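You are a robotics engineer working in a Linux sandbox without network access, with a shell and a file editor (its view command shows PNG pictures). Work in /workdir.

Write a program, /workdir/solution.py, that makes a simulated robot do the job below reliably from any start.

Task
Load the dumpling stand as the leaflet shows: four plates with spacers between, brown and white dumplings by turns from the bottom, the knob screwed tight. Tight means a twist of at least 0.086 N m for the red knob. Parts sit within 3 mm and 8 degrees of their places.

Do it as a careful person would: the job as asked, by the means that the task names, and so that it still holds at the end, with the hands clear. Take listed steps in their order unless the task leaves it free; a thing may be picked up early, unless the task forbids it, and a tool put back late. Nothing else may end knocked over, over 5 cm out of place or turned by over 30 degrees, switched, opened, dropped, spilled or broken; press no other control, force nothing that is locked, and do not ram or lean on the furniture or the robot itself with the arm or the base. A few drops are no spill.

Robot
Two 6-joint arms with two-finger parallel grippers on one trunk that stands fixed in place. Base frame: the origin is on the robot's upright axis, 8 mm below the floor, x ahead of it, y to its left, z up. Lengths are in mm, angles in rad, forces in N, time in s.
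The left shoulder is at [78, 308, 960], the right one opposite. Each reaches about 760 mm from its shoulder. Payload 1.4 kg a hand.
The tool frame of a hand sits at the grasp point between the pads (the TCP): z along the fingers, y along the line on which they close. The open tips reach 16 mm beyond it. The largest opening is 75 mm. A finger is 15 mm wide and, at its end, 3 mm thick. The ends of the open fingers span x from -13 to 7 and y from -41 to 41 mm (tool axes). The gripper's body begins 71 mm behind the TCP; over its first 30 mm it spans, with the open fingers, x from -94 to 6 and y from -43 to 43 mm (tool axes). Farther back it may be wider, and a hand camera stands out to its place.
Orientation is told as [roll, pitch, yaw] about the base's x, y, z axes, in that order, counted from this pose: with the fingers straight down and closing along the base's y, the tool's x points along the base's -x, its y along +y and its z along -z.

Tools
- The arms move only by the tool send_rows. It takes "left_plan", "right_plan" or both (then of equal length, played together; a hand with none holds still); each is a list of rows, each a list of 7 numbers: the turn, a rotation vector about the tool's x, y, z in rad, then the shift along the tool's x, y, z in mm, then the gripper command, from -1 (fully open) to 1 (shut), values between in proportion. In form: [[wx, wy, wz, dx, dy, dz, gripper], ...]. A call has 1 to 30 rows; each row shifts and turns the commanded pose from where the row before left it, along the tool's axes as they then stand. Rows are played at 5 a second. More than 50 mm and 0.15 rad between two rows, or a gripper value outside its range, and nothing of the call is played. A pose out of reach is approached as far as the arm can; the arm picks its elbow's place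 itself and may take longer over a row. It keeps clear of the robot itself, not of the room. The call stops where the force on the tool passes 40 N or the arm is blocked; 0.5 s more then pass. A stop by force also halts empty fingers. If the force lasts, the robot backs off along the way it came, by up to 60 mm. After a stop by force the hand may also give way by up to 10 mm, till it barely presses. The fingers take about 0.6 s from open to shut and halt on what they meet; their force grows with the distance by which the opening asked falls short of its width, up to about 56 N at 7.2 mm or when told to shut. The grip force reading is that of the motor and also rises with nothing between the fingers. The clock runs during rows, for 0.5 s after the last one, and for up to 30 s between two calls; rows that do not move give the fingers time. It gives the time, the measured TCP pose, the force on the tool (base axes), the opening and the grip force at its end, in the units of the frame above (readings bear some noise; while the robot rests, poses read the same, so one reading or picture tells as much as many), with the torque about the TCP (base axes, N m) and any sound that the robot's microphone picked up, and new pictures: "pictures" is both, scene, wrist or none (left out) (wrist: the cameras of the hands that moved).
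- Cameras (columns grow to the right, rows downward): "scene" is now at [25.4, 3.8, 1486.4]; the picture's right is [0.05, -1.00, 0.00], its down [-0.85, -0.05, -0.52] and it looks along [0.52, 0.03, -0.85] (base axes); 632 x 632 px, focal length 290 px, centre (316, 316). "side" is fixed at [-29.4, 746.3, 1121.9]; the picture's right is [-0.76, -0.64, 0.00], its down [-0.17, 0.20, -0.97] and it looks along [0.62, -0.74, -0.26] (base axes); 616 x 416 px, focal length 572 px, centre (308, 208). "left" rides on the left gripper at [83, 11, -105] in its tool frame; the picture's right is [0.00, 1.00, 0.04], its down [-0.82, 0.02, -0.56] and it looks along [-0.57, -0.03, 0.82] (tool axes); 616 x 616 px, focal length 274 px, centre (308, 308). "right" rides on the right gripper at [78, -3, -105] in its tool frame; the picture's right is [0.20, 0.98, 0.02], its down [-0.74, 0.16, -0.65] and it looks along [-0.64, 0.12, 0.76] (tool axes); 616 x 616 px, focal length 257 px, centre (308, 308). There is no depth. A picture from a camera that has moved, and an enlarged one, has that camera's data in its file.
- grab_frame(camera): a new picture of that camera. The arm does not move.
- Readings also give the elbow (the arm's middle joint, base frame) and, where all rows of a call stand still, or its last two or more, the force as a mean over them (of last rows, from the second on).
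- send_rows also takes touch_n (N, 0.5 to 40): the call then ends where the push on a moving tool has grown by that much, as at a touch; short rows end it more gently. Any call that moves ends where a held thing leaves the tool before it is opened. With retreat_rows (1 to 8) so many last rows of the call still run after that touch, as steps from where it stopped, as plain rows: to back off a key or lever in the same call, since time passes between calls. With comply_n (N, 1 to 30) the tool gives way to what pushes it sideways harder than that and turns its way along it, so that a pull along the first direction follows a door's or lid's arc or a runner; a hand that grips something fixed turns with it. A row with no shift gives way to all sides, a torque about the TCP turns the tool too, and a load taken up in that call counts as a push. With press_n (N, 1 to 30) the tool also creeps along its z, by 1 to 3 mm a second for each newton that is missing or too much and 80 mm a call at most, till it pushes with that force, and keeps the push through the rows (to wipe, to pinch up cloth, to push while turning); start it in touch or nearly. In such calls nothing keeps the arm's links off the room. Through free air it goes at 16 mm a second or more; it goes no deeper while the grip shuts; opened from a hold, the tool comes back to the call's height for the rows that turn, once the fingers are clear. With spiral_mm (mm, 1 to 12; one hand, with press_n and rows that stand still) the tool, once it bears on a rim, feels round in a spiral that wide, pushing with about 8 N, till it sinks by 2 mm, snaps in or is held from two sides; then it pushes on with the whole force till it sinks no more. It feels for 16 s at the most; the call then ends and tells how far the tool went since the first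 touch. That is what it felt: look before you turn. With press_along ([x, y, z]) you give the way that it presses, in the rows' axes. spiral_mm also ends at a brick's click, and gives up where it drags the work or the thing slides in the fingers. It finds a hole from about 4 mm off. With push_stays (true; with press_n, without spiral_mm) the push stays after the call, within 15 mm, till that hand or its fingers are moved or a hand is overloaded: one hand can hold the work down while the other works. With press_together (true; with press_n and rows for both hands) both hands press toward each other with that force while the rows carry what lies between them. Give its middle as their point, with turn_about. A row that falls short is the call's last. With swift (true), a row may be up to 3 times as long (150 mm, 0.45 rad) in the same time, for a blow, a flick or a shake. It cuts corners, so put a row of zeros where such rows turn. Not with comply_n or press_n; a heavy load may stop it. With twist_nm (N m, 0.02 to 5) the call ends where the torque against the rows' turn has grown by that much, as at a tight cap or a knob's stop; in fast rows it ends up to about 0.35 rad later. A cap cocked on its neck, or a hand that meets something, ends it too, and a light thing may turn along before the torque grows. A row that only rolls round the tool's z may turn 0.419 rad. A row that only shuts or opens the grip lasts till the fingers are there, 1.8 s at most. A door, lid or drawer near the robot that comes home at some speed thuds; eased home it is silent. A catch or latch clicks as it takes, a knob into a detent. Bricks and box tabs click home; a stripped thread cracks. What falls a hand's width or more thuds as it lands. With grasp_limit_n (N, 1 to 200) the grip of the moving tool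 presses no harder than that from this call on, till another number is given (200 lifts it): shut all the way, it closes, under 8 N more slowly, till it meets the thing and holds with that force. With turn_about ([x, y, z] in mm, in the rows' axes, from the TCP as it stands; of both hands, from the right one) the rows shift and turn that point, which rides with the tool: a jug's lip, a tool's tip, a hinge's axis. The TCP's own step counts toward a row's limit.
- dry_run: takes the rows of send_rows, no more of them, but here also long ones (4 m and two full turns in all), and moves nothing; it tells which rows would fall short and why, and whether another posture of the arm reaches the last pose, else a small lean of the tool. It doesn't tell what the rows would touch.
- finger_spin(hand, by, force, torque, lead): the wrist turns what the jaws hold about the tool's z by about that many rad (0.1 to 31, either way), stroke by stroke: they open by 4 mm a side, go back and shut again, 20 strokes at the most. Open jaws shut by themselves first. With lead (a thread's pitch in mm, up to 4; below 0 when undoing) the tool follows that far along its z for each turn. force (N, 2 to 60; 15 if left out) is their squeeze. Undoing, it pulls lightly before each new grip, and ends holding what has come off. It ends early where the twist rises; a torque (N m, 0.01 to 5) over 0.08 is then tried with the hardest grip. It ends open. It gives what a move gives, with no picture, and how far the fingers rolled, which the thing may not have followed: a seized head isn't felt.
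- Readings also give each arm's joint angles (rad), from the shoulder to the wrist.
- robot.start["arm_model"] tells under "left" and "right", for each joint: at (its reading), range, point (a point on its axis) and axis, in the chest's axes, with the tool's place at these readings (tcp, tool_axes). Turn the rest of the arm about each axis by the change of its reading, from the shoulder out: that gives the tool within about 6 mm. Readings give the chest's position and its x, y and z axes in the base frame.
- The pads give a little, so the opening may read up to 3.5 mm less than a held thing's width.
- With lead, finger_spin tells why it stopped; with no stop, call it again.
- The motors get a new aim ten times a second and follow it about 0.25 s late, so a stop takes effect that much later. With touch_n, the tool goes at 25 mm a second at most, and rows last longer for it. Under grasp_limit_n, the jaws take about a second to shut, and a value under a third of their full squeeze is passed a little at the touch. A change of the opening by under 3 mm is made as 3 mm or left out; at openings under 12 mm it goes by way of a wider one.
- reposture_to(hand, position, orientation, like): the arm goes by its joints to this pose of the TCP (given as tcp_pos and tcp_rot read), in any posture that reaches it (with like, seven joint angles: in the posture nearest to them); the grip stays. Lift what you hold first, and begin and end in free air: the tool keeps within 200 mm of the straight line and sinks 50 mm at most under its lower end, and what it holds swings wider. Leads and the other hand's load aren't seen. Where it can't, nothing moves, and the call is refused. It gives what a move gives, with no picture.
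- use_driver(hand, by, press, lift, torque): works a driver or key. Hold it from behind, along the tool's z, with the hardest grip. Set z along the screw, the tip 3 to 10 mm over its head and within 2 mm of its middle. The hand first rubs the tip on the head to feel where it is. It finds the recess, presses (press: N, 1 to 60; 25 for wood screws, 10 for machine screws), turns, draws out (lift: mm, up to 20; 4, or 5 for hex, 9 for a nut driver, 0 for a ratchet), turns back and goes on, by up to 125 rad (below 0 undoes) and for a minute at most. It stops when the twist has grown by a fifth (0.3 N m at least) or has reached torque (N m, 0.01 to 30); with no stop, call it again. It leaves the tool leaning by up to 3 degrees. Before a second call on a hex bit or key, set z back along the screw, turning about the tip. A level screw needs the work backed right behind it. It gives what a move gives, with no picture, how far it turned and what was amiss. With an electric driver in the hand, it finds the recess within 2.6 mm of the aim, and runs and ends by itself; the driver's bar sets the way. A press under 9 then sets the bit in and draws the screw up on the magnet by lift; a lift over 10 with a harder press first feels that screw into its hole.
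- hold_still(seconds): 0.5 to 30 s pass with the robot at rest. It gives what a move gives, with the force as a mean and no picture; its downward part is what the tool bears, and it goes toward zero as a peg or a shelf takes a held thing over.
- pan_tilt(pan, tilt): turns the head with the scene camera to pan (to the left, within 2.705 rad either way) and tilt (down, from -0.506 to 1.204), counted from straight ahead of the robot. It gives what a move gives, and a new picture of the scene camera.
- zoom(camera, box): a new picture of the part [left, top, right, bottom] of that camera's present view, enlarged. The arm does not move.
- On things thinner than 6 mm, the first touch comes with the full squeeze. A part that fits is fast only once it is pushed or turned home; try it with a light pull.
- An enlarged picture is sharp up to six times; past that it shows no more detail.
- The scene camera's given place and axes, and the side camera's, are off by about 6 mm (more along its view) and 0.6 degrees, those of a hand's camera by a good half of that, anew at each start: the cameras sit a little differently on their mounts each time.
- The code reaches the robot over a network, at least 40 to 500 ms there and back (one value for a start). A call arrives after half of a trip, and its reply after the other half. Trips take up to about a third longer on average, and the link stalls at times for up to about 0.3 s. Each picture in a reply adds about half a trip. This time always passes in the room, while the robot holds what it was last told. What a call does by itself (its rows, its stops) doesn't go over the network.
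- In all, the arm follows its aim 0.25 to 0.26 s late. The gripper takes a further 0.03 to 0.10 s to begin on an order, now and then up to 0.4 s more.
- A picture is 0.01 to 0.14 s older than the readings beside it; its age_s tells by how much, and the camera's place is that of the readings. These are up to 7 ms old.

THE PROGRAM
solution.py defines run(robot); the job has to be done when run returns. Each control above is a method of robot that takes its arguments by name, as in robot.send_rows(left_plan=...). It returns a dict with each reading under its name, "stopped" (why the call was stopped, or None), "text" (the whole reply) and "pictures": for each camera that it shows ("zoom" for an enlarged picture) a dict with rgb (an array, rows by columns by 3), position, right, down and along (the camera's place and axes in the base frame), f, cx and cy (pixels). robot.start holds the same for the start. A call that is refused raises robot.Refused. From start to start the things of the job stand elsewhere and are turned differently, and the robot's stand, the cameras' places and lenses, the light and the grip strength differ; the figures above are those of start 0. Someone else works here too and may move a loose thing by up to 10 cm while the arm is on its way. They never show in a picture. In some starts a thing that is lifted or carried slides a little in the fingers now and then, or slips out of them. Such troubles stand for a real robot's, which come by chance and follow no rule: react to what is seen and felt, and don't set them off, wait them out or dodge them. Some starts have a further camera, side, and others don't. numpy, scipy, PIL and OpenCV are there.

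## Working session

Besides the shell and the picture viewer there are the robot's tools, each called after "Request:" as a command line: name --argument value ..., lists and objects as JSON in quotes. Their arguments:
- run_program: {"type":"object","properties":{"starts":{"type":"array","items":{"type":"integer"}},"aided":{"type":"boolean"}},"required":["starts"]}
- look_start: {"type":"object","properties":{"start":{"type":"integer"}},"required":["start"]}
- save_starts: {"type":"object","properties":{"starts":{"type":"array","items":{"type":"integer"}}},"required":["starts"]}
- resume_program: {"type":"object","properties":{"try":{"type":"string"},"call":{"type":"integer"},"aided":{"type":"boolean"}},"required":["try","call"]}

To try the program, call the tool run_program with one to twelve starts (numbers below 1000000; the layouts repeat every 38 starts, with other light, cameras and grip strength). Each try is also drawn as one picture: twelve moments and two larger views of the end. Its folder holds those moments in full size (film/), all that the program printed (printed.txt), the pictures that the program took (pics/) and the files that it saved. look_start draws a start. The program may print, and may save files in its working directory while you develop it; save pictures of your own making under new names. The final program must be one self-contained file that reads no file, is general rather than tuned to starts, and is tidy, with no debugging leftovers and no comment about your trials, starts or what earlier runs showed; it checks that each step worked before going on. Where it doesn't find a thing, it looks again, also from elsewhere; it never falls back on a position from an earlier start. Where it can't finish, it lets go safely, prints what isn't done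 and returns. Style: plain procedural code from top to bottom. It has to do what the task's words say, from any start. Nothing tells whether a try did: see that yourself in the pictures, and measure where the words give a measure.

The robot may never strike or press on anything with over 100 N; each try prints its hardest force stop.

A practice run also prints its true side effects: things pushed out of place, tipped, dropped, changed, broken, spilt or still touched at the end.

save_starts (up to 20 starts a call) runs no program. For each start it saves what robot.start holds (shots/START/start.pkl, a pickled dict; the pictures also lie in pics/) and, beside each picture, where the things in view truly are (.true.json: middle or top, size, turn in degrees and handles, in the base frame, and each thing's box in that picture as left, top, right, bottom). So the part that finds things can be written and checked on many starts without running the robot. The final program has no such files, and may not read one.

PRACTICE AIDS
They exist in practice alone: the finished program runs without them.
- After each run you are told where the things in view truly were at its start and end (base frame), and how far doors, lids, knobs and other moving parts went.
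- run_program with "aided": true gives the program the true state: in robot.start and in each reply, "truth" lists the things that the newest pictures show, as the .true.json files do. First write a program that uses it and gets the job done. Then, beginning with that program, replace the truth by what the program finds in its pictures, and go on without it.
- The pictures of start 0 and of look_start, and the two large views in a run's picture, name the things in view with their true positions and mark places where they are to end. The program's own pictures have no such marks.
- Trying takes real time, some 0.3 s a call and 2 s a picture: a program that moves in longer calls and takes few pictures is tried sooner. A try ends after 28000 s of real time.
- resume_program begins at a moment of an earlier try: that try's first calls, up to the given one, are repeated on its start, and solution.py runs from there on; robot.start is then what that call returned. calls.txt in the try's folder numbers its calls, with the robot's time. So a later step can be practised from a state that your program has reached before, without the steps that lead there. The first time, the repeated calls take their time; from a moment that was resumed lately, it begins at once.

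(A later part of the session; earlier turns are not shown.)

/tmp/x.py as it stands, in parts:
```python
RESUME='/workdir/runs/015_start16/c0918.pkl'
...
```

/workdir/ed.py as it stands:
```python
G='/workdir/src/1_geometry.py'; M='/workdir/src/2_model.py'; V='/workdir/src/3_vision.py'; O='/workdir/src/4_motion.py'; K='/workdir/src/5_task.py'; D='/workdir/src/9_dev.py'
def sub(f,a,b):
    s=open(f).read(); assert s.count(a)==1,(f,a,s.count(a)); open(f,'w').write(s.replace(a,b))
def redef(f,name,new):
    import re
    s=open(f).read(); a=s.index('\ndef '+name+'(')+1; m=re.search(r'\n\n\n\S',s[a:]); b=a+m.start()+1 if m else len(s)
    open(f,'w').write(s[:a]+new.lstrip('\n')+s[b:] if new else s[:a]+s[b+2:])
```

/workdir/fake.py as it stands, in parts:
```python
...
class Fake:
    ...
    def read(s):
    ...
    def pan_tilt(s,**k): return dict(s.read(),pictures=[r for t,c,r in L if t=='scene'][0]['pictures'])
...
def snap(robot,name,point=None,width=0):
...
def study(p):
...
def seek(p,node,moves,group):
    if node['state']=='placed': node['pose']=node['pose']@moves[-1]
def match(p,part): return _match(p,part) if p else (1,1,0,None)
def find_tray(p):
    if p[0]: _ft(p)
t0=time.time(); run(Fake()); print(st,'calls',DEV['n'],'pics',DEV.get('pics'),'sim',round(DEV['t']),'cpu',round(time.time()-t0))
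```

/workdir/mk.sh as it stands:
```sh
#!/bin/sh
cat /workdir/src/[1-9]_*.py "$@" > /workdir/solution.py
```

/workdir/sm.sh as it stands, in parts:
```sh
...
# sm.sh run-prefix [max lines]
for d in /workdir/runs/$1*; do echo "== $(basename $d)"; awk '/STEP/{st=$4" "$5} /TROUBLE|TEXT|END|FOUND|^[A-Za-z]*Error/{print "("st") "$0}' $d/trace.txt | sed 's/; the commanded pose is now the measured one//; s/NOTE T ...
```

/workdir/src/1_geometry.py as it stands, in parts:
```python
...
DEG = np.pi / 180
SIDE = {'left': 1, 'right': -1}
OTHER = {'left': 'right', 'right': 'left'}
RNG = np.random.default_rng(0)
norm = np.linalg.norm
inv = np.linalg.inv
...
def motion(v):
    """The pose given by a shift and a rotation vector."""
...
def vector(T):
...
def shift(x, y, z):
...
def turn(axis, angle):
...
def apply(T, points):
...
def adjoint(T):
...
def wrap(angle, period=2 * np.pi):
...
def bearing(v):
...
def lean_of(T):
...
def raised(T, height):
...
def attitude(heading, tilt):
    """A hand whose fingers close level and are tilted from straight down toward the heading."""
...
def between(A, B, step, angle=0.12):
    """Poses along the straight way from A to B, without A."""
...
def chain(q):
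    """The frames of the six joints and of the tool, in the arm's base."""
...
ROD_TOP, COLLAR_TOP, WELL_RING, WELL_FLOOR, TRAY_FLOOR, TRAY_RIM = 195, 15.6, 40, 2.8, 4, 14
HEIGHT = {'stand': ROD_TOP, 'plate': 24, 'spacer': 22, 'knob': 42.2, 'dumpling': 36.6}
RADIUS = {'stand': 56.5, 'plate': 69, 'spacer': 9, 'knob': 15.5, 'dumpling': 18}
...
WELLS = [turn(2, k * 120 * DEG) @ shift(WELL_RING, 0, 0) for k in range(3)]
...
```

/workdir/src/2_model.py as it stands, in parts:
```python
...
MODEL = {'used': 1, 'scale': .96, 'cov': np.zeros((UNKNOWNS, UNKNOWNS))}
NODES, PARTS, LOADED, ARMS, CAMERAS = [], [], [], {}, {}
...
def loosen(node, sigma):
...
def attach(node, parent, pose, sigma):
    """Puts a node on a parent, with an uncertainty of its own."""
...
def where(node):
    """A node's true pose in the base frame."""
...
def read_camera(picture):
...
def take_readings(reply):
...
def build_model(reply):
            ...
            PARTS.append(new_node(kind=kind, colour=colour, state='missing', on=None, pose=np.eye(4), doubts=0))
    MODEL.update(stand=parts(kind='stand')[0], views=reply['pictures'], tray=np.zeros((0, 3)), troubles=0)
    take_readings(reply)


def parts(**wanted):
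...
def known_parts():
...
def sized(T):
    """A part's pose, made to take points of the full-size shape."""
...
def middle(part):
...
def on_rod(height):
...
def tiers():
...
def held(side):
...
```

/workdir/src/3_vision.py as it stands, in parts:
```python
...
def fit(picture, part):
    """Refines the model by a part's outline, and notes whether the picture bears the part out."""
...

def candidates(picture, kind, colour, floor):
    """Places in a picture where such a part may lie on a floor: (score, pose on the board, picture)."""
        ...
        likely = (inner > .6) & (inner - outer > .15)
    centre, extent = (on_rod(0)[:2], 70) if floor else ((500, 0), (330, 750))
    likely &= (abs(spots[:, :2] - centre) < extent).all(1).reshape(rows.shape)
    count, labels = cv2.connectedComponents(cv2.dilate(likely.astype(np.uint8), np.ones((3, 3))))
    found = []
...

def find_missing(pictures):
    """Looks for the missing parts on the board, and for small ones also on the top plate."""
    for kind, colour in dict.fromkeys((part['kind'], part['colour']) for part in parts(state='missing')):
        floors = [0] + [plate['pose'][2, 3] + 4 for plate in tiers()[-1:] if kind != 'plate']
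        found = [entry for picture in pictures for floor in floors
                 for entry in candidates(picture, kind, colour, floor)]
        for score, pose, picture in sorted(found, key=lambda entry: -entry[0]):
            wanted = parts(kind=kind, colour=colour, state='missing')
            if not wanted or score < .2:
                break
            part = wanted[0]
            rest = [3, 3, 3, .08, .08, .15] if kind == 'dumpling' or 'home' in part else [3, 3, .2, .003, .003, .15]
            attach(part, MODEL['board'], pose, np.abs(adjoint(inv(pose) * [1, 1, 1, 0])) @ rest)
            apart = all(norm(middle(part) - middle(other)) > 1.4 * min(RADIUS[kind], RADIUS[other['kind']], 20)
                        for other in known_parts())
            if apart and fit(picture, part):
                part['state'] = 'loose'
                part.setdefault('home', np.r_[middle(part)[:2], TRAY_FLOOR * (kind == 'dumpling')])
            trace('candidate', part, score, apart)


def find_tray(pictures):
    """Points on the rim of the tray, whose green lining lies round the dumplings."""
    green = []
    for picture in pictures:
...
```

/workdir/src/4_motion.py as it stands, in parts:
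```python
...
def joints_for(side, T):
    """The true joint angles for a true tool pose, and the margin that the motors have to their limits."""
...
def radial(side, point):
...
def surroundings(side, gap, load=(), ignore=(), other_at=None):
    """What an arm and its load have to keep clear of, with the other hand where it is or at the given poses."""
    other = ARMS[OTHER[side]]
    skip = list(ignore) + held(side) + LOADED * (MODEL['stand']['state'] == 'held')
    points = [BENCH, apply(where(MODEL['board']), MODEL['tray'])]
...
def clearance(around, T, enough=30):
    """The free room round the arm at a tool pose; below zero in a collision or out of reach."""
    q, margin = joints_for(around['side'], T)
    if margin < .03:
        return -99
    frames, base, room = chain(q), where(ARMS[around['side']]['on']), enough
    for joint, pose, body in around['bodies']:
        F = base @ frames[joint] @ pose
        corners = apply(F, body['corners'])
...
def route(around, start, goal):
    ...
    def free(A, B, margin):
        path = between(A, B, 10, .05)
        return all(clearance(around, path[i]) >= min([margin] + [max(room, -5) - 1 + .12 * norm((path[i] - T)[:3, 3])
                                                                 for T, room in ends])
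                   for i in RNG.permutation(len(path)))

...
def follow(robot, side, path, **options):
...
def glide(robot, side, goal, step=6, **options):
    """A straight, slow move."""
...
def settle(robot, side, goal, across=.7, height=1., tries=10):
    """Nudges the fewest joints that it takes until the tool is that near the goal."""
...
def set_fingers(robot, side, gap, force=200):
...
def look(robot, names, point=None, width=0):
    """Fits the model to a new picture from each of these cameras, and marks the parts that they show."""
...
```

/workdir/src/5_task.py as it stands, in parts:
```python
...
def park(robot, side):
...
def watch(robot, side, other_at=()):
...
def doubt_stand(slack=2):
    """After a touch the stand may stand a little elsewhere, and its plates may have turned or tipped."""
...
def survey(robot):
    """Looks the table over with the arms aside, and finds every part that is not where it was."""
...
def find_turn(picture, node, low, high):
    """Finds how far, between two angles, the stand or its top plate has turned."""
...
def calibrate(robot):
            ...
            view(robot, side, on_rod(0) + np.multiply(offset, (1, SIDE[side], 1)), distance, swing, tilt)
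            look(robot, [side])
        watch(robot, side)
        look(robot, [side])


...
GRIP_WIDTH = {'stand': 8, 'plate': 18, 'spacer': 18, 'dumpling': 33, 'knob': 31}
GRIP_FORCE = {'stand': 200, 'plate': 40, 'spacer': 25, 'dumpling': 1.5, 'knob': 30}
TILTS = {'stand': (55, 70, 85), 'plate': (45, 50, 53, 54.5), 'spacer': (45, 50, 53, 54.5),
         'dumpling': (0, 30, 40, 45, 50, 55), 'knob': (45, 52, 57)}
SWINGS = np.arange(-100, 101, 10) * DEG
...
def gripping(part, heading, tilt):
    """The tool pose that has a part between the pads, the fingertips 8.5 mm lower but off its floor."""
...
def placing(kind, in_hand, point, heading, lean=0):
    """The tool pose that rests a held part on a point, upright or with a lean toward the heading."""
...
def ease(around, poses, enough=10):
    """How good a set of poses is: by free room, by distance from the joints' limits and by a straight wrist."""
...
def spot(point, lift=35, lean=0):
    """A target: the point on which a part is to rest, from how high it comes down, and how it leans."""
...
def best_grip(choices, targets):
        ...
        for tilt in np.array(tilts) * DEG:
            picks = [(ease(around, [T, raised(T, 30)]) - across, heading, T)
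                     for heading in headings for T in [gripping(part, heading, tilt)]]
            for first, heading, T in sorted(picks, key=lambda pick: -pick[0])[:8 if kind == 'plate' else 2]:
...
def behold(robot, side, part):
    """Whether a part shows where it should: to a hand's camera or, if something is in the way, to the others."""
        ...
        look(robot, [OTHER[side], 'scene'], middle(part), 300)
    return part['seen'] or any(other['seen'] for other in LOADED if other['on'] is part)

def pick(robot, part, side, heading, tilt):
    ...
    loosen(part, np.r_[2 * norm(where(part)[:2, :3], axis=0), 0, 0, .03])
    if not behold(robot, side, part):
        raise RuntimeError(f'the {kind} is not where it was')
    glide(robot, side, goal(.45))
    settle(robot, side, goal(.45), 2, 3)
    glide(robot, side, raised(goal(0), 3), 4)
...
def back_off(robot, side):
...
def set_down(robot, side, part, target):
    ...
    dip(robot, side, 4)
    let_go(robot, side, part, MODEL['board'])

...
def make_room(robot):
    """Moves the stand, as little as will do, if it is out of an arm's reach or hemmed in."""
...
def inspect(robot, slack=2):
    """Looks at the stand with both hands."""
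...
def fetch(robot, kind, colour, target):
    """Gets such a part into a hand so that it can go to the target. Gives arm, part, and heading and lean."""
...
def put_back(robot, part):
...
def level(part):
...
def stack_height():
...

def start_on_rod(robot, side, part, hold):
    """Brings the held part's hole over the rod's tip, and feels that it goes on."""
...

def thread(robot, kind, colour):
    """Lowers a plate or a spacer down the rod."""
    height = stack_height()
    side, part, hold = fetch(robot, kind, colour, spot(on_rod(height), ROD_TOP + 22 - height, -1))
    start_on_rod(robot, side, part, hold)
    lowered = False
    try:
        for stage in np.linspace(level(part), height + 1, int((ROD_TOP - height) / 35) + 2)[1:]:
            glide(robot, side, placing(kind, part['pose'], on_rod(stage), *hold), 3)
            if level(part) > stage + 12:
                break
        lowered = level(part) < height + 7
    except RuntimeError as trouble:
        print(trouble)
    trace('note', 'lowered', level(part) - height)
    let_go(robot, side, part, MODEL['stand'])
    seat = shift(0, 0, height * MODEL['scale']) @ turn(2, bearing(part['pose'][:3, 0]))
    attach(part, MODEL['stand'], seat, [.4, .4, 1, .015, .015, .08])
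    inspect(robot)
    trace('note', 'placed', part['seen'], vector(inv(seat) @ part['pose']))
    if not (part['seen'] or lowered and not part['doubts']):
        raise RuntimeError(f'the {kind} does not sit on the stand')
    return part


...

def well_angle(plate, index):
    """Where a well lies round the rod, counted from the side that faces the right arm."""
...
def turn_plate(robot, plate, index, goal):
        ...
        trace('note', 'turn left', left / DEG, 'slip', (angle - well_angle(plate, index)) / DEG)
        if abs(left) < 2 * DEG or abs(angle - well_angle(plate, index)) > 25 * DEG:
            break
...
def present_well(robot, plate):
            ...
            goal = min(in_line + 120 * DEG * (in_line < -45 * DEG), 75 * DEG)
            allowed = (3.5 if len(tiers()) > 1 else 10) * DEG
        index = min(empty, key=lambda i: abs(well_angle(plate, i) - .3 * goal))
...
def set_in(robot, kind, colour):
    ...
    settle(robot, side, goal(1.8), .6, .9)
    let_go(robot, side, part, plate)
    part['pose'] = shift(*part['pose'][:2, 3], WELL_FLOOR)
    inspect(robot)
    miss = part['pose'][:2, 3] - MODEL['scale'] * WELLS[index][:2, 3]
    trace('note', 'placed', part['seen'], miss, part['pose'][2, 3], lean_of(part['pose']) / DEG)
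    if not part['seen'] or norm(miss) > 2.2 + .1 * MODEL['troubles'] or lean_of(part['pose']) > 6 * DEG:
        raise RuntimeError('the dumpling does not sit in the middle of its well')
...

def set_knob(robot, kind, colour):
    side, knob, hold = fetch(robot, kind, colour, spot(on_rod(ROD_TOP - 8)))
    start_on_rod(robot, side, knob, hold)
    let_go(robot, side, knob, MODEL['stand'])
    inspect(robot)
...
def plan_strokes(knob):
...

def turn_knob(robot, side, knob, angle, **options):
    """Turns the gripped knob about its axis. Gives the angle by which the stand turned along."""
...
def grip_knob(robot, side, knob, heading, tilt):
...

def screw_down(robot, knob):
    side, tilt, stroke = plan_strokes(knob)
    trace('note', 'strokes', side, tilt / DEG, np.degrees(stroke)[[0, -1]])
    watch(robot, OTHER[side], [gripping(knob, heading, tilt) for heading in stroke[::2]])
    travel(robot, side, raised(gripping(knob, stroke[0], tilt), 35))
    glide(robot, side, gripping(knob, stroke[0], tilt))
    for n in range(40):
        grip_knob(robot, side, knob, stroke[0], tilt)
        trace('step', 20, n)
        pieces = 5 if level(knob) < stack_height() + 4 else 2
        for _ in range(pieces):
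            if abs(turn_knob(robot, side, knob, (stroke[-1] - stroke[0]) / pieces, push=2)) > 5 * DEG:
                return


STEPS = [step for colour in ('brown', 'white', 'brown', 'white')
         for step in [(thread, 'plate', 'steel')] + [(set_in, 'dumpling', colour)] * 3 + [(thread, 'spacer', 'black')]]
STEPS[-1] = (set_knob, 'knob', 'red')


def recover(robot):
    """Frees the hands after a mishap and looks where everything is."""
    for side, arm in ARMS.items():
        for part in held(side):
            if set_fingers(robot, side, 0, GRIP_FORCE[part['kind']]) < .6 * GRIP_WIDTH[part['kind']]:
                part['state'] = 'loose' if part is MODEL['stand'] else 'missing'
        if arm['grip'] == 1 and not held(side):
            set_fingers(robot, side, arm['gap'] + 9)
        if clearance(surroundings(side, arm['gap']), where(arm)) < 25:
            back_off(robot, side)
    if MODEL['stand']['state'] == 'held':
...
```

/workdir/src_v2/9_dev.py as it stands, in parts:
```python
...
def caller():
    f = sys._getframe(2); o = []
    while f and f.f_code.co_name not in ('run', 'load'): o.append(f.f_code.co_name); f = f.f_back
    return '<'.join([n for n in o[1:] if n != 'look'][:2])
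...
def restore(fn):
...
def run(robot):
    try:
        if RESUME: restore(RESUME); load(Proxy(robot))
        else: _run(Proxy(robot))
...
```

```bash
cd /workdir && cat > /tmp/e.py <<'E'
from ed import *
sub(O,"""    if margin < .03:
        return -99
    frames, base, room = chain(q), where(ARMS[around['side']]['on']), enough
    for joint, pose, body in around['bodies']:
""","""    room = min(enough, 400 * (margin - .025))
    if room < -30:
        return room
    frames, base = chain(q), where(ARMS[around['side']]['on'])
    for joint, pose, body in around['bodies']:
""")
sub(O,"""        return all(clearance(around, path[i]) >= min([margin] + [max(room, -5) - 1 + .12 * norm((path[i] - T)[:3, 3])
                                                                 for T, room in ends])
""","""        return all(clearance(around, path[i]) >= min([margin] + [room - 1 + .12 * norm((path[i] - T)[:3, 3])
                                                                 for T, room in ends])
""")
sub(O,"    skip = list(ignore) + held(side) + LOADED * (MODEL['stand']['state'] == 'held')","    skip = list(ignore) + held(side)")
sub(V,"""    centre, extent = (on_rod(0)[:2], 70) if floor else ((500, 0), (330, 750))
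    likely &= (abs(spots[:, :2] - centre) < extent).all(1).reshape(rows.shape)
""","""    within = norm(spots - on_rod(0) * [1, 1, 0] - [0, 0, floor], axis=1) < 62 if floor else spots[:, 0] < farthest
    likely &= (within & (spots[:, 0] > 170) & (abs(spots[:, 1]) < 750)).reshape(rows.shape)
""".replace("norm(spots - on_rod(0) * [1, 1, 0] - [0, 0, floor], axis=1)","norm(spots[:, :2] - on_rod(0)[:2], axis=1)"))
sub(V,"def candidates(picture, kind, colour, floor):","def candidates(picture, kind, colour, floor, farthest):")
redef(V,'find_missing','''
def find_missing(pictures):
    """Looks for the missing parts on the board, and for small ones also on the top plate."""
    for kind, colour in dict.fromkeys((part['kind'], part['colour']) for part in parts(state='missing')):
        floors = [0] + [plate['pose'][2, 3] + 4 for plate in tiers()[-1:] if kind != 'plate']
        farthest = max(part['home'][0] + 115 if 'home' in part else 830
                       for part in parts(kind=kind, state='missing') + [MODEL['stand']])
        found = [entry for picture in pictures for floor in floors
                 for entry in candidates(picture, kind, colour, floor, farthest)]
        for score, pose, picture in sorted(found, key=lambda entry: -entry[0]):
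            wanted = parts(kind=kind, colour=colour, state='missing')
            if not wanted or score < .2:
                break
            part = wanted[0]
            rest = [3, 3, 3, .08, .08, .15] if kind == 'dumpling' or 'home' in part else [3, 3, .2, .003, .003, .15]
            attach(part, MODEL['board'], pose, np.abs(adjoint(inv(pose) * [1, 1, 1, 0])) @ rest)
            taken = [(middle(other), RADIUS[other['kind']]) for other in known_parts()]
            taken += [(point, 8) for point in MODEL['vacant'] if picture['camera'] is CAMERAS['scene']]
            apart = all(norm(middle(part) - point) > 1.4 * min(RADIUS[kind], radius, 20) for point, radius in taken)
            if apart and fit(picture, part):
                part['state'] = 'loose'
                part.setdefault('home', np.r_[middle(part)[:2], TRAY_FLOOR * (kind == 'dumpling')])
            trace('candidate', part, score, apart)
''')
sub(M,"tray=np.zeros((0, 3)), troubles=0)","tray=np.zeros((0, 3)), vacant=[], troubles=0)")
sub(K,"""TILTS = {'stand': (55, 70, 85), 'plate': (45, 50, 53, 54.5), 'spacer': (45, 50, 53, 54.5),
         'dumpling': (0, 30, 40, 45, 50, 55), 'knob': (45, 52, 57)}""","""TILTS = {'stand': (55, 70, 85), 'plate': (54.5, 53, 50, 45, 30, 10), 'spacer': (54.5, 53, 50, 45, 30, 10),
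         'dumpling': (45, 50, 40, 55, 30, 0), 'knob': (52, 57, 45, 30, 10)}""")
sub(K,"""            picks = [(ease(around, [T, raised(T, 30)]) - across, heading, T)
""","""            picks = [(ease(around, [T, raised(T, 30)]) - across - 6 * (tilt < 35 * DEG), heading, T)
""")
sub(K,"    return part['seen'] or any(other['seen'] for other in LOADED if other['on'] is part)","    return part['seen']")
sub(K,"""    if not behold(robot, side, part):
""","""    if not behold(robot, side, part):
        MODEL['vacant'].append(middle(part))
        part['state'] = 'missing'
""")
sub(K,"""    look(robot, [side])
    if not part['seen']:
        look(robot, [OTHER[side], 'scene'], middle(part), 300)
""","""    part['doubts'] = 0
    look(robot, [side])
    if not part['seen']:
        look(robot, [OTHER[side]] + ['scene'] * (not part['doubts']), middle(part), 300)
""")
redef(K,'room_at','''
def room_at(point, newcomer):
    """The distance from a point on the board to the nearest other loose part, less the overhang of a loaded stand."""
    def overhang(part):
        tall = min(HEIGHT[part['kind']], HEIGHT[newcomer['kind']]) > 30
        return 14 * (part is MODEL['stand'] or newcomer is MODEL['stand'] and tall)

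    return min([norm(point[:2] - middle(part)[:2]) - RADIUS[part['kind']] - overhang(part)
                for part in parts(state='loose') if part is not newcomer] + [999])
''')
sub(K,"def start_on_rod(",'''def drop_on_rod(part):
    """Notes that a part which has left the fingers on the rod should have slid down to its seat."""
    knob = part['kind'] == 'knob'
    turned = bearing((inv(where(MODEL['stand'])) @ where(part))[:3, 0])
    seat = shift(0, 0, (ROD_TOP - 8 if knob else stack_height()) * MODEL['scale']) @ turn(2, turned)
    attach(part, MODEL['stand'], seat, [.4, .4, 1 + knob, .02, .02, .08]).update(state='loose', doubts=0)


def left_on_rod(robot, kind):
    """The part that an interrupted step has already got onto the rod, or None."""
    for part in parts(kind=kind, state='loose'):
        if part['on'] is MODEL['stand']:
            inspect(robot)
            if not part['seen']:
                part['state'] = 'missing'
                raise RuntimeError(f'the {kind} is not on the rod')
            return part
    return None


def start_on_rod(''')
redef(K,'thread','''
def thread(robot, kind, colour):
    """Lowers a plate or a spacer down the rod."""
    height = stack_height()
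    side, part, hold = fetch(robot, kind, colour, spot(on_rod(height), ROD_TOP + 22 - height, -1))
    start_on_rod(robot, side, part, hold)
    for stage in np.linspace(level(part), height + 1, int((ROD_TOP - height) / 35) + 2)[1:]:
        glide(robot, side, placing(kind, part['pose'], on_rod(stage), *hold), 3)
        if level(part) > stage + 12:
            break
    lowered = level(part) < height + 7
    trace('note', 'lowered', level(part) - height)
    drop_on_rod(part)
    let_go(robot, side)
    inspect(robot)
    trace('note', 'placed', part['seen'], part['pose'][:2, 3], level(part) - height, lean_of(part['pose']) / DEG)
    if not (part['seen'] or lowered and not part['doubts']):
        raise RuntimeError(f'the {kind} does not sit on the stand')
    return part


def stack(robot, kind, colour):
    return left_on_rod(robot, kind) or thread(robot, kind, colour)
''')
redef(K,'let_go','''
def rest_on(part, parent):
    attach(part, parent, inv(where(parent)) @ where(part), [1.5, 1.5, 2, .04, .04, .05])['state'] = 'loose'


def let_go(robot, side):
    """Opens the fingers a little and draws them off."""
    set_fingers(robot, side, ARMS[side]['gap'] + 9)
    back_off(robot, side)
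''')
sub(K,"    let_go(robot, side, part, MODEL['board'])","    rest_on(part, MODEL['board'])\n    let_go(robot, side)")
sub(K,"""    let_go(robot, side, part, plate)
    part['pose'] = shift(*part['pose'][:2, 3], WELL_FLOOR)
""","""    rest_on(part, plate)
    part['pose'] = shift(*part['pose'][:2, 3], WELL_FLOOR)
    let_go(robot, side)
""")
sub(K,"    let_go(robot, side, knob, MODEL['stand'])","    drop_on_rod(knob)\n    let_go(robot, side)")
sub(K,"allowed = (3.5 if","allowed = (2.5 if")
sub(K,"if abs(left) < 2 * DEG or","if abs(left) < 1.5 * DEG or")
redef(K,'turn_knob','''
def turn_knob(robot, side, knob, angle, push):
    """Turns the gripped knob under a push. Gives the angle by which the stand turned along, and the twist read."""
    axis, start = shift(*middle(knob)), where(ARMS[side])
    before = bearing(where(tiers()[-2])[:3, 0])
    steps = np.linspace(0, angle, int(abs(angle) / (5 * DEG)) + 3)
    reply = follow(robot, side, [axis @ turn(2, a) @ inv(axis) @ start for a in steps], learn=0, push=push)
    doubt_stand()
    loosen(MODEL['stand'], [0, 0, 0, .01, .01, 0])
    loosen(knob, [.2, .2, .5, .005, .005, 0])
    picture = snap(robot, OTHER[side], on_rod(130), 280)
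    find_turn(picture, MODEL['stand'], 0, angle)
    study(picture)
    along = wrap(before - bearing(where(tiers()[-2])[:3, 0]))
    trace('note', 'knob turned', angle / DEG, 'along', along / DEG, 'level', level(knob), 'lean', lean_of(where(MODEL['stand'])) / DEG, 'M', reply[side + '_moment'])
    return along, reply[side + '_moment'][2]
''')
redef(K,'screw_down','''
def screw_down(robot, knob):
    """Screws the knob onto the top plate's hub and on, until the twist drags the pressed-down stand along."""
    side, tilt, stroke = plan_strokes(knob)
    swing = stroke[0] - stroke[-1]
    trace('note', 'strokes', side, tilt / DEG, np.degrees(stroke)[[0, -1]])
    watch(robot, OTHER[side], [gripping(knob, heading, tilt) for heading in stroke[::2]])
    travel(robot, side, raised(gripping(knob, stroke[0], tilt), 20) @ shift(0, 0, -25))
    glide(robot, side, gripping(knob, stroke[0], tilt))
    dragged = 0
    for n in range(int(MOST_TURNS * 2 * np.pi / swing)):
        grip_knob(robot, side, knob, stroke[0], tilt)
        trace('step', 20, n)
        pieces, push = (7, 7) if level(knob) < stack_height() + 1.6 else (2, 3)
        for _ in range(pieces):
            along, twist = turn_knob(robot, side, knob, -swing / pieces, push)
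            dragged += along * (along > 2 * DEG)
            if dragged > 5 * DEG and level(knob) > stack_height() + 3:
                grip_knob(robot, side, knob, stroke[-1], tilt)
                turn_knob(robot, side, knob, min(swing, 100 * DEG), 0)
                raise RuntimeError('the knob jams above its seat')
            if dragged > 5 * DEG and twist > 2 * TIGHT or dragged > 25 * DEG:
                let_go(robot, side)
                return knob
    raise RuntimeError('the knob does not come tight')


def screw_on(robot, kind, colour):
    return screw_down(robot, left_on_rod(robot, kind) or set_knob(robot, kind, colour))
''')
sub(K,"def set_knob(","""# ---------------------------------------------------------------- the knob

TIGHT = .086
MOST_TURNS = 12


def set_knob(""")
s=open(K).read(); s=s[:s.index("STEPS = [step for")]+'''# ---------------------------------------------------------------- the job

STEPS = [step for colour in ('brown', 'white', 'brown', 'white')
         for step in [(stack, 'plate', 'steel')] + [(set_in, 'dumpling', colour)] * 3 + [(stack, 'spacer', 'black')]]
STEPS[-1] = (screw_on, 'knob', 'red')
TRIES = 8


def free_hands(robot):
    """Feels what the hands still hold, lets go of what is on the rod, and draws back from what is near."""
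    for side, arm in ARMS.items():
        for part in held(side):
            lost = set_fingers(robot, side, 0, GRIP_FORCE[part['kind']]) < .6 * GRIP_WIDTH[part['kind']]
            over_rod = part['kind'] != 'stand' and norm((where(part)[:3, 3] - on_rod(level(part)))[:2]) < 6
            if over_rod and (lost or level(part) < ROD_TOP - 3):
                drop_on_rod(part)
            elif lost:
                rest_on(part, MODEL['board'])
                part['state'] = 'missing'
        if arm['grip'] == 1 and not held(side):
            set_fingers(robot, side, arm['gap'] + 9)
        if clearance(surroundings(side, arm['gap']), where(arm)) < 15:
            back_off(robot, side)


def recover(robot):
    free_hands(robot)
    if MODEL['stand']['state'] == 'held':
        put_back(robot, MODEL['stand'])
    doubt_stand()
    survey(robot)


def persist(robot, action, *details):
    """Does a step. After a mishap it frees the hands, looks where everything is, and does it again."""
    for troubles in range(TRIES):
        MODEL['troubles'] = troubles
        trace('step', len(LOADED), *details)
        try:
            if troubles or any(part['doubts'] > 2 for part in parts(state='loose')):
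                recover(robot)
            return action(robot, *details)
        except (RuntimeError, ValueError, robot.Refused) as trouble:
            trace('note', 'TROUBLE', trouble, '' if isinstance(trouble, RuntimeError) else traceback.format_exc())
            reason = str(trouble)
    raise RuntimeError(reason)


def load(robot):
    for step in STEPS[len(LOADED):]:
        LOADED.append(persist(robot, *step))
        LOADED[-1]['state'] = 'placed'
    persist(robot, inspect)
    for part in LOADED:
        trace('note', 'final', nm(part), part['seen'], part['doubts'], off_place(part), lean_of(where(part)) / DEG)
        if part['doubts'] > 1 or off_place(part) > 3:
            print(f"Not sure: a {part['colour']} {part['kind']} may be out of its place.")


def withdraw(robot):
    """Puts down what is held and takes the hands clear."""
    free_hands(robot)
    for part in parts(state='held'):
        put_back(robot, part)
    for side in SIDE:
        park(robot, side)


def run(robot):
    build_model(robot.start)
    picture = take_readings(robot.pan_tilt(pan=0, tilt=1))['pictures']['scene']
    attach(CAMERAS['scene'], None, read_camera(picture), [5, 5, 8, .01, .01, .01])
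    try:
        persist(robot, survey)
        persist(robot, calibrate)
        load(robot)
    except RuntimeError as trouble:
        undone = ', '.join(f'{colour} {kind}' for _, kind, colour in STEPS[len(LOADED):])
        print(f"Stopped, as {trouble}. Not done: {undone or 'the last check'}.")
    try:
        withdraw(robot)
    except (RuntimeError, ValueError, robot.Refused) as trouble:
        print(f'The hands may not be clear: {trouble}.')
'''
open(K,'w').write(s)
sub(K,"def well_angle(",'''def off_place(part):
    """How far a part on the stand is from the middle of its well, or else from the rod."""
    places = [MODEL['scale'] * well[:2, 3] for well in WELLS] if part['kind'] == 'dumpling' else [0]
    return min(norm(part['pose'][:2, 3] - place) for place in places)


def well_angle(''')
sub(K,"""    miss = part['pose'][:2, 3] - MODEL['scale'] * WELLS[index][:2, 3]
    trace('note', 'placed', part['seen'], miss, part['pose'][2, 3], lean_of(part['pose']) / DEG)
    if not part['seen'] or norm(miss) > 2.2""","""    trace('note', 'placed', part['seen'], off_place(part), part['pose'][2, 3], lean_of(part['pose']) / DEG)
    if not part['seen'] or off_place(part) > 2""")
sub(K,"""    return left_on_rod(robot, kind) or thread(robot, kind, colour)
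""","""    part = left_on_rod(robot, kind)
    if not (part or LOADED or parts(state='held')):
        make_room(robot)
    return part or thread(robot, kind, colour)
""")
sub(D,"if RESUME: restore(RESUME); load(Proxy(robot))","if RESUME: MODEL['vacant'] = []; restore(RESUME); robot = Proxy(robot); load(robot); withdraw(robot)")
sub(D,"not in ('run', 'load')","not in ('run', 'load', 'persist')")
E
PYTHONPATH=. python3 /tmp/e.py; ./mk.sh; cat >> /tmp/e2.py <<'E'
from ed import *
sub('fake.py',"    if node['state']=='placed': node['pose']=node['pose']@moves[-1]","""    if node['state']=='placed': node['pose']=node['pose']@moves[-1]
    if node is MODEL['stand']:
        k=parts(kind='knob')[0]
        if level(k)>178: k['pose']=k['pose']@shift(0,0,-1)
        else: node['pose']=node['pose']@moves[-1]""")
E
PYTHONPATH=. python3 /tmp/e2.py; export OMP_NUM_THREADS=1 OPENBLAS_NUM_THREADS=1; (python3 fake.py 0; python3 fake.py 6) & (python3 fake.py 13; python3 fake.py 5); wait; for s in 0 6 13 5; do grep -E "TROUBLE|drag|strokes" /tmp/fake$s/trace.txt | cut -c1-100 | head -20; done
```

```text
0 calls 381 pics 243 sim 1007 cpu 31
13 calls 370 pics 237 sim 994 cpu 32
5 calls 364 pics 237 sim 989 cpu 36
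6 calls 382 pics 247 sim 1098 cpu 71
[70 179s] NOTE drag (43, 0.2) 3.42
[148 384s] NOTE drag (52, 0.2) 15.91
[227 585s] NOTE drag (49, 0.2) 14.90
[304 784s] NOTE drag (46, 0.2) 20.36
[346 894s] NOTE strokes right 75.00 [ 81.12 -28.88]
[51 149s] NOTE drag (43, 0.6) 8.63
[54 161s] NOTE TROUBLE the right arm finds no free way 
[66 207s] NOTE TROUBLE the right arm finds no free way 
[71 229s] NOTE TROUBLE the right arm finds no free way 
[144 432s] NOTE drag (52, 0.2) 13.96
[222 638s] NOTE drag (49, 0.2) 13.61
[300 845s] NOTE drag (40, 0.2) 16.56
[316 893s] NOTE TROUBLE the right arm finds no free way 
[347 986s] NOTE strokes right 50.00 [ 94.65 -35.35]
[53 146s] NOTE drag (43, 0.8) 10.84
[136 364s] NOTE drag (52, 0.2) 17.09
[214 564s] NOTE drag (49, 0.2) 15.23
[291 763s] NOTE drag (40, 0.2) 17.14
[335 880s] NOTE strokes right 65.00 [ 84.25 -45.75]
[50 144s] NOTE drag (43, 0.2) 3.04
[130 355s] NOTE drag (52, 0.2) 15.62
[210 562s] NOTE drag (49, 0.2) 14.67
[284 752s] NOTE drag (52, 0.2) 22.03
[329 873s] NOTE strokes left 50.00 [ 46.07 -83.93]
```

```bash
cd /workdir && cat > t9.py <<'E'
exec(open("dev.py").read())
for st in (0,5):
    fn=[f for f in sorted(glob.glob(f'/tmp/fake{st}/c0*.pkl')) if len(pickle.load(open(f,'rb'))[3])==2 and 'vacant' in pickle.load(open(f,'rb'))[0]][0]
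    restore(fn)
    plate=tiers()[-1]
    def pose(angle, height, tilt, off):
        toward = radial('right', on_rod(0))
        point = apply(shift(*where(plate)[:3, 3]) @ sized(turn(2, toward + angle)), [-WELL_RING - 5, 0, WELL_FLOOR])
        return raised(shift(*point), height) @ attitude(toward + off, tilt * DEG) @ shift(-6, 0, -15)
    print([round(well_angle(plate,i)/DEG) for i in range(3)], CAMERAS['right']['pose'][:3,3])
    around = surroundings('right', 0, ignore=LOADED, other_at=[])
    for a in range(-70,71,20):
        print(a,' '.join('%d:%4.0f'%max(((t,clearance(around,pose(a*DEG,2,t,o*DEG))) for t in range(34,56,3)),key=lambda x:x[1]) for o in range(-50,51,10)))
    print(why(around,pose(60*DEG,2,43,12*DEG)),why(around,pose(0*DEG,2,43,0*DEG)))
E
python3 t9.py
cat > /tmp/fk.py <<'E'
_route=route
def route(around,a,b):
    try: return _route(around,a,b)
    except RuntimeError:
        def why(T): return [round(float(clearance(dict(around,bodies=around['bodies'][k:k+1]),T))) for k in range(len(around['bodies']))],joints_for(around['side'],T)[0],T[:3,3]
        print('NOWAY',DEV['n'],[f.name for f in traceback.extract_stack()][-5:-1],why(a),why(b)); pickle.dump((state(),a,b),open(f"nw{DEV['n']}.pkl",'wb')); raise
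E
sed -i 's|^t0=time.time(); run(Fake())|exec(open("/tmp/fk.py").read())\nt0=time.time(); run(Fake())|' fake.py; cp /tmp/fk.py fk.py; sed -i 's|/tmp/fk.py|/workdir/fk.py|' fake.py; OMP_NUM_THREADS=1 python3 fake.py 6
```

```text
[-175, -55, 65] [  78.78   -3.41 -104.18]
-70 49:  13 46:  13 46:   4 43:   5 43:   3 52:   9 52:   6 55:   2 55:   0 55:  -5 55: -10
-50 46:  15 52:  14 43:   7 43:   3 46:   9 49:  10 49:   9 49:   7 49:   2 52:  -0 43:  -6
-30 46:  13 43:   8 40:   8 40:   7 46:  13 46:  12 49:  10 43:   5 46:   7 49:   3 46:  -2
-10 52:  11 43:   6 40:   5 43:  12 46:  15 49:  14 43:  10 43:   7 46:   9 43:   5 43:   2
10 46:   3 43:   4 43:   3 49:  12 46:  13 46:  13 43:   9 43:   8 43:  10 46:   8 46:   7
30 55:   0 46:  -2 52:  10 49:  10 49:  12 43:   7 43:   7 43:  12 43:  13 43:  12 46:  14
50 55:   0 55:   6 52:   6 49:   7 49:  10 43:   5 46:   7 46:  10 43:  10 43:  12 43:  13
70 55: -10 55:  -5 55:   0 52:   1 52:   3 46:   3 46:   7 43:   5 46:   7 46:  13 49:   7
([3.8, 11.2, 7.5, 30.0, 28.0, 12.7, 30.0, 30.0], array([ 0.35,  1.04,  1.19,  0.18,  0.21, -0.23]), 0.47) ([12.9, 12.9, 17.4, 30.0, 30.0, 21.3, 30.0, 30.0], array([ 0.46,  0.93,  1.41,  0.05,  0.  , -0.  ]), 0.57)
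[58, 178, -62] [  85.3   -12.79 -107.39]
-70 55:  11 49:  12 46:   8 46:   6 46:   4 55:   9 52:   5 52:  -1 55:  -1 55:  -6 55:  -9
-50 49:  14 46:  14 43:  10 43:   7 49:   9 52:  12 49:   9 52:   5 52:   2 55:   4 55:  -3
-30 46:  14 43:  12 43:  12 43:  10 46:  12 46:  12 49:  11 46:   6 46:   3 52:   5 49:  -3
-10 49:  11 43:   7 43:  10 46:  14 46:  15 46:  14 46:  12 43:   7 43:   3 49:   6 43:   0
10 46:   4 46:   5 46:   6 49:  13 46:  13 46:  14 43:  12 43:   6 43:  10 43:   7 43:   3
30 49:  -1 46:  -0 52:  10 49:   9 49:  11 46:  12 43:   7 40:   6 43:  12 43:   8 43:   6
50 52:  -5 52:  -2 55:   9 52:   7 49:   8 46:   6 43:   3 43:   7 43:   9 43:   7 49:   6
70 55:  -9 55:  -5 55:  -1 55:  -1 52:   5 49:   0 43:   0 46:   6 43:   3 46:   5 55:   7
([3.0, 10.9, 5.7, 30.0, 30.0, 7.3, 30.0, 30.0], array([ 0.65,  1.1 ,  1.07,  0.25,  0.21, -0.23]), 0.37) ([12.3, 12.3, 15.9, 30.0, 30.0, 25.9, 30.0, 30.0], array([ 0.75,  0.98,  1.3 ,  0.11,  0.  , -0.  ]), 0.53)
NOWAY 54 ['inspect', 'watch', 'view', 'travel'] ([30, 17, 13, 30, 22, 11, 30, 30], array([ 0.78,  0.35,  2.18,  0.1 , -0.55,  0.74]), array([379.16, -71.69, 825.88])) ([30, 30, 30, 30, 30, 30, 30, 30], array([-0.05, -0.25,  2.01,  0.99,  0.64, -0.97]), array([ 334.98, -245.1 , 1007.44]))
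NOWAY 66 ['load', 'persist', 'set_in', 'travel'] ([30, 30, 30, 30, 24, 14, 30, 30, 30], array([-0.4 ,  0.12,  2.66, -0.36, -0.33,  0.35]), array([ 337.79, -461.4 ,  809.92])) ([30, 13, 21, 30, 23, 16, 30, 30, 18], array([ 0.78,  0.31,  2.34, -0.22, -0.53,  0.49]), array([384.62, -73.83, 828.09]))
NOWAY 71 ['load', 'persist', 'set_in', 'travel'] ([30, 30, 30, 30, 30, 30, 30, 30, 30], array([-0.79, -0.17,  1.77,  1.28,  0.02, -0.08]), array([ 230.49, -470.69, 1030.07])) ([28, 16, 23, 30, 24, 16, 30, 30, 18], array([ 0.81,  0.35,  2.24, -0.05, -0.66,  0.69]), array([384.67, -72.63, 828.09]))
NOWAY 316 ['set_in', 'fetch', 'pick', 'travel'] ([30, 30, 30, 30, 30, 30, 30, 30], array([-0.05, -0.24,  1.88,  1.1 ,  0.64, -0.97]), array([ 335.91, -245.51, 1036.05])) ([30, 29, 30, 30, 18, 7, 30, 30], array([ 0.22, -0.03,  2.56,  0.31, -0.64,  1.09]), array([ 319.94, -310.63,  831.02]))
6 calls 382 pics 247 sim 1098 cpu 69
```

```bash
cd /workdir && cat > /tmp/e.py <<'E'
from ed import *
redef(O,'route','''
def route(around, start, goal):
    """A free way between two tool poses: straight if it can be, else over points tried at random."""
    ends = [(T, clearance(around, T)) for T in (start, goal)]

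    def free(A, B, margin):
        path = between(A, B, 10, .05)
        return all(clearance(around, path[i]) >= min([margin] + [room - 1 + .12 * norm((path[i] - T)[:3, 3])
                                                                 for T, room in ends])
                   for i in [-1, *RNG.permutation(len(path) - 1)])

    ways = ([[start]], [[goal]])
    stops = [start, goal] if free(start, goal, 25) else None
    for attempt in range(900):
        if stops:
            return [T for A, B in zip(stops, stops[1:]) for T in between(A, B, 10, .05)]
        margin, wide = 25 * .998 ** attempt, min(1, .3 + attempt / 40) * RNG.uniform(.15, 1)
        via = start @ motion(vector(inv(start) @ goal) * np.clip(RNG.uniform(-.4, 1.4), 0, 1))
        via = shift(*wide * RNG.uniform([-150, -120, -20], [80, 120, 260])) @ via
        via = via @ motion(np.r_[0, 0, 0, RNG.normal(0, .25 * wide ** 2, 3)])
        for known in ways:
            known.sort(key=lambda way: norm((way[-1] - via)[:3, 3]) + 60 * len(way))
        links = [next((way + [via] for way in known[:5] if free(way[-1], via, margin)), None) for known in ways]
        for known, link in zip(ways, links):
            known += [link] if link else []
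        stops = links[0] + links[1][-2::-1] if all(links) else None
    raise RuntimeError(f"the {around['side']} arm finds no free way")
''')
E
PYTHONPATH=. python3 /tmp/e.py; cat > t9.py <<'E'
exec(open("dev.py").read())
for fn in sorted(glob.glob('/tmp/fake6/nw*.pkl')):
    st,a,b=pickle.load(open(fn,'rb')); pickle.dump(st,open('/tmp/st.pkl','wb')); restore('/tmp/st.pkl')
    arm=ARMS['right']
    around = surroundings('right', max(arm['gap'], 37.5 * (1 - arm['grip'])), held('right'))
    o=[]
    for k in range(5):
        t=time.time()
        try: p=route(around,a,b); o.append((len(p),round(float(min(clearance(around,T) for T in p))),round(time.time()-t,1)))
        except RuntimeError: o.append('fail')
    print(fn,o)
    T=min((a,b),key=lambda T:T[2,3]); print([why(around,raised(T,h))[0] for h in (30,60,90,120,150)])
E
OMP_NUM_THREADS=1 python3 t9.py
```

```text
/tmp/fake6/nw316.pkl [(57, 7, 0.1), (61, 7, 0.2), (64, 7, 0.3), (59, 7, 0.1), (53, 7, 0.1)]
[[30.0, 24.3, 30.0, 30.0, 17.6, 7.3, 30.0, 30.0], [30.0, 30.0, 30.0, 30.0, 26.9, 19.8, 30.0, 30.0], [30.0, 30.0, 30.0, 30.0, 30.0, 30.0, 30.0, 30.0], [30.0, 30.0, 30.0, 30.0, 30.0, 30.0, 30.0, 30.0], [30.0, 30.0, 30.0, 30.0, 30.0, 30.0, 30.0, 30.0]]
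/tmp/fake6/nw54.pkl [(39, 13, 0.2), (32, 13, 0.3), (37, 13, 0.5), (35, 13, 0.1), (41, 14, 0.5)]
[[30.0, 17.3, 30.0, 30.0, 16.3, 11.3, 30.0, 30.0], [30.0, 19.1, 30.0, 30.0, 30.0, 10.7, 30.0, 30.0], [30.0, 23.4, 30.0, 30.0, 30.0, 30.0, 30.0, 30.0], [30.0, 28.6, 30.0, 30.0, 30.0, 30.0, 30.0, 30.0], [30.0, 30.0, 30.0, 30.0, 30.0, 30.0, 30.0, 30.0]]
/tmp/fake6/nw66.pkl [(66, 13, 1.2), (68, 13, 1.4), (55, 13, 1.3), (43, 12, 1.2), (53, 13, 1.3)]
[[30.0, 30.0, 30.0, 30.0, 23.0, 14.3, 30.0, 30.0, 30.0], [30.0, 30.0, 30.0, 30.0, 22.1, 14.3, 30.0, 30.0, 30.0], [30.0, 30.0, 30.0, 30.0, 30.0, 15.4, 30.0, 30.0, 30.0], [30.0, 30.0, 30.0, 30.0, 30.0, 30.0, 30.0, 30.0, 30.0], [30.0, 30.0, 30.0, 30.0, 30.0, 30.0, 30.0, 30.0, 30.0]]
/tmp/fake6/nw71.pkl [(56, 12, 1.4), (61, 13, 1.2), (66, 16, 0.9), (62, 13, 1.0), (56, 12, 1.2)]
[[27.6, 17.6, 30.0, 30.0, 23.5, 15.6, 30.0, 30.0, 18.2], [27.6, 19.2, 30.0, 30.0, 23.5, 15.6, 30.0, 30.0, 18.2], [27.6, 20.8, 30.0, 30.0, 30.0, 17.1, 17.8, 30.0, 18.2], [27.6, 22.5, 30.0, 30.0, 30.0, 30.0, 13.9, 30.0, 18.2], [30.0, 30.0, 30.0, 30.0, 30.0, 30.0, 7.6, 30.0, 29.5]]
```

```bash
cd /workdir && cat > /tmp/e.py <<'E'
from ed import *
redef(K,'turn_plate','''
def poking(plate, angle, swing, tilt):
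    """The right tool's pose that has its shut fingertips on the floor of a well at that angle."""
    toward = radial('right', on_rod(0))
    point = apply(shift(*where(plate)[:3, 3]) @ sized(turn(2, toward + angle)), [-WELL_RING - 5, 0, WELL_FLOOR])
    return shift(*point) @ attitude(toward + swing, tilt) @ shift(-6, 0, -15)


def plan_sweep(plate, sweep):
    """The swing and tilt of the hand for each angle of a sweep, changing gently and clear of rod and parts."""
    around = surroundings('right', 0, ignore=LOADED, other_at=[])
    holds = np.array(list(itertools.product(range(-48, 49, 6), range(40, 56, 3)))) * DEG
    change = (((holds - holds[:, None]) / [14 * DEG, 8 * DEG]) ** 2).sum(2)
    costs, plans = np.zeros(len(holds)), [[]] * len(holds)
    for angle in sweep:
        room = np.array([clearance(around, raised(poking(plate, angle, *hold), 2)) for hold in holds])
        plans = [plans[before] + [hold] for before, hold in zip((costs + change).argmin(1), holds)]
        costs = (costs + change).min(1) + np.exp(np.minimum(10 - room, 40) / 2.5) + .3 * holds[:, 0] ** 2
    return np.array(plans[costs.argmin()])


def turn_plate(robot, plate, index, goal):
    """Turns the top plate with the right hand's shut fingertips in an empty well."""
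    angle = well_angle(plate, index)
    sweep = np.linspace(*sorted([angle, goal]), int(abs(goal - angle) / (8 * DEG)) + 2)
    holds = plan_sweep(plate, sweep)

    def pose(at, height=0):
        return raised(poking(plate, at, *(np.interp(at, sweep, column) for column in holds.T)), height)

    watch(robot, 'left', [pose(at, height) for at in sweep for height in (0, 50)])
    ARMS['right']['grip'] = 1
    travel(robot, 'right', pose(angle, 40))
    look(robot, SIDE, middle(plate), 200)
    if not plate['seen']:
        raise RuntimeError('the top plate is not where it was')
    glide(robot, 'right', pose(angle, 5), 5)
    settle(robot, 'right', pose(angle, 2), 2, 1.2)
    trace('note', 'drag', [min(clearance(surroundings('right', 0, ignore=LOADED), pose(a, h)) for a in np.linspace(angle, goal, 30)).round() for h in (2, 45)], (holds.T / DEG).round().astype(int).tolist())
    for _ in range(6):
        left = np.clip(goal - well_angle(plate, index), -70 * DEG, 70 * DEG)
        trace('note', 'turn left', left / DEG, 'slip', (angle - well_angle(plate, index)) / DEG)
        if abs(left) < 1.5 * DEG or abs(angle - well_angle(plate, index)) > 25 * DEG:
            break
        arc = np.linspace(angle, angle + left, int(abs(left) / (3 * DEG)) + 3)
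        follow(robot, 'right', [pose(at) for at in np.r_[angle, angle, arc]], learn=0, push=.8)
        angle += left
        doubt_stand()
        picture = snap(robot, 'left', middle(plate), 200)
        find_turn(picture, plate, 0, left)
        study(picture)
    glide(robot, 'right', raised(where(ARMS['right']), 45))
    inspect(robot)
    if not plate['seen']:
        raise RuntimeError('the top plate did not turn as it should')
''')
E
PYTHONPATH=. python3 /tmp/e.py; ./mk.sh; rm -rf /tmp/fake*; export OMP_NUM_THREADS=1 OPENBLAS_NUM_THREADS=1; (for s in 0 6 1 2 3 7; do python3 fake.py $s; done) & (for s in 13 5 10 11 16 19; do python3 fake.py $s; done); wait; for s in 0 6 13 5 1 2 3 7 10 11 16 19; do grep -E "TROUBLE|drag" /tmp/fake$s/trace.txt | sed 's/np.float64//g' | cut -c1-220 | head -1;  grep -E "TROUBLE|Error" /tmp/fake$s/trace.txt; grep hold /tmp/fake$s/trace.txt | awk '{printf "%.0f ", $5} END {print ""}'; done
```

```text
0 calls 377 pics 243 sim 1012 cpu 33
13 calls 365 pics 237 sim 995 cpu 33
5 calls 362 pics 237 sim 989 cpu 35
6 calls 364 pics 237 sim 1018 cpu 40
10 calls 364 pics 237 sim 989 cpu 38
1 calls 360 pics 238 sim 999 cpu 38
11 calls 363 pics 237 sim 986 cpu 39
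2 calls 365 pics 237 sim 1012 cpu 42
16 calls 360 pics 237 sim 985 cpu 44
3 calls 357 pics 237 sim 979 cpu 40
7 calls 365 pics 237 sim 992 cpu 38
19 calls 363 pics 237 sim 985 cpu 43
[70 178s] NOTE drag [(7.0), (9.0)] [[-6, -6, -6, -6, -6, -6, -6, -6, 0, 0, 6, 18, 24, 30, 36, 42, 42], [49, 49, 49, 49, 46, 46, 46, 46, 46, 46, 43, 43, 43, 43, 43, 46, 46]]
5 15 15 15 8 9 15 15 15 11 8 15 15 15 11 7 15 15 14 15 
[50 145s] NOTE drag [(9.0), (10.0)] [[6, 6, 6, 6, 6, 6, 6, 6, 6, 6, 6, 6, 12, 12, 12, 12, 12], [52, 52, 52, 49, 49, 49, 49, 49, 49, 49, 49, 49, 49, 49, 49, 49, 49]]
8 15 15 15 8 11 15 15 15 12 9 15 15 15 12 10 15 15 15 15 
[53 146s] NOTE drag [(9.0), (9.0)] [[-30, -30, -24, -24, -18, -12, -12, -6, -6, 0, 0, 0, 0, 0, 0, 0], [49, 49, 49, 49, 49, 49, 49, 49, 49, 49, 49, 49, 49, 49, 49, 49]]
5 15 15 14 9 7 15 15 15 12 8 15 15 15 12 8 15 15 15 15 
[50 144s] NOTE drag [(8.0), (9.0)] [[-6, -6, -6, -6, -6, -6, -6, -6, -6, -6, -6, -6, -6, -6, -12, -6], [52, 49, 49, 49, 49, 49, 49, 49, 49, 49, 49, 49, 49, 49, 49, 49]]
9 15 15 12 8 12 15 15 15 12 12 15 15 14 12 12 14 14 13 15 
[53 150s] NOTE drag [(6.0), (10.0)] [[-36, -36, -36, -36, -24, -6, -6, -6, 0, 0, 6, 6, 6, 6, 6, 6, 6], [46, 46, 46, 43, 40, 43, 46, 46, 46, 46, 46, 46, 46, 46, 49, 49, 49]]
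8 15 14 15 7 11 15 15 15 12 12 15 15 15 11 12 15 15 15 15 
[51 146s] NOTE drag [(11.0), (11.0)] [[-30, -30, -30, -30, -24, -18, -12, -6, 0, 6, 6, 12, 18, 18, 24, 24], [46, 46, 46, 46, 46, 46, 46, 46, 46, 46, 46, 46, 46, 46, 46, 46]]
8 15 15 14 10 11 15 15 15 12 12 15 15 14 12 12 15 15 15 15 
[52 144s] NOTE drag [(9.0), (9.0)] [[6, 6, 6, 0, 0, 0, 0, 0, 0, 6, 24, 24, 24, 30, 30, 30], [52, 49, 49, 49, 49, 46, 46, 46, 46, 43, 43, 46, 46, 46, 46, 46]]
7 14 14 15 7 11 15 15 15 12 12 15 15 15 12 11 15 15 15 15 
[50 138s] NOTE drag [(8.0), (8.0)] [[-12, -12, -12, -12, -12, -12, -12, -6, 0, 0, 0, 0, 0, 0, 0, -6, 0], [52, 49, 49, 49, 46, 46, 46, 46, 46, 46, 46, 46, 49, 49, 49, 49, 49]]
6 15 15 15 8 12 15 15 15 11 11 15 15 15 11 11 15 15 15 15 
[51 143s] NOTE drag [(11.0), (12.0)] [[-36, -36, -36, -30, -24, -18, -12, -12, -6, 0, 6, 12, 18, 18, 18, 18, 18], [46, 46, 46, 46, 46, 46, 46, 46, 46, 46, 46, 46, 46, 46, 46, 49, 49]]
9 15 15 15 9 11 15 15 15 12 11 14 15 15 12 12 15 15 15 15 
[51 144s] NOTE drag [(5.0), (11.0)] [[-36, -36, -36, -36, -30, -12, -12, -6, -6, 0, 18, 24, 24, 24, 24, 24, 30], [46, 46, 46, 46, 43, 46, 46, 46, 46, 43, 43, 46, 46, 46, 46, 46, 46]]
8 15 15 15 8 11 15 15 15 12 11 15 15 15 12 11 15 15 15 15 
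[50 142s] NOTE drag [(5.0), (12.0)] [[-18, -18, -18, -18, -18, -18, -12, -6, 0, 6, 6, 6, 6, 6, 6, 18, 18], [49, 49, 46, 46, 46, 46, 46, 46, 46, 46, 46, 46, 46, 46, 49, 46, 49]]
6 15 15 15 9 11 15 15 15 12 11 15 15 15 12 11 15 15 15 15 
[52 145s] NOTE drag [(9.0), (10.0)] [[0, 0, 0, 0, 0, 0, 0, 0, 0, 0, 0, -6, -6, -12, -12, -12], [52, 52, 49, 49, 49, 49, 49, 49, 49, 49, 49, 49, 49, 52, 52, 52]]
8 15 15 15 10 11 15 15 15 12 12 15 15 15 12 10 15 15 15 15 
```

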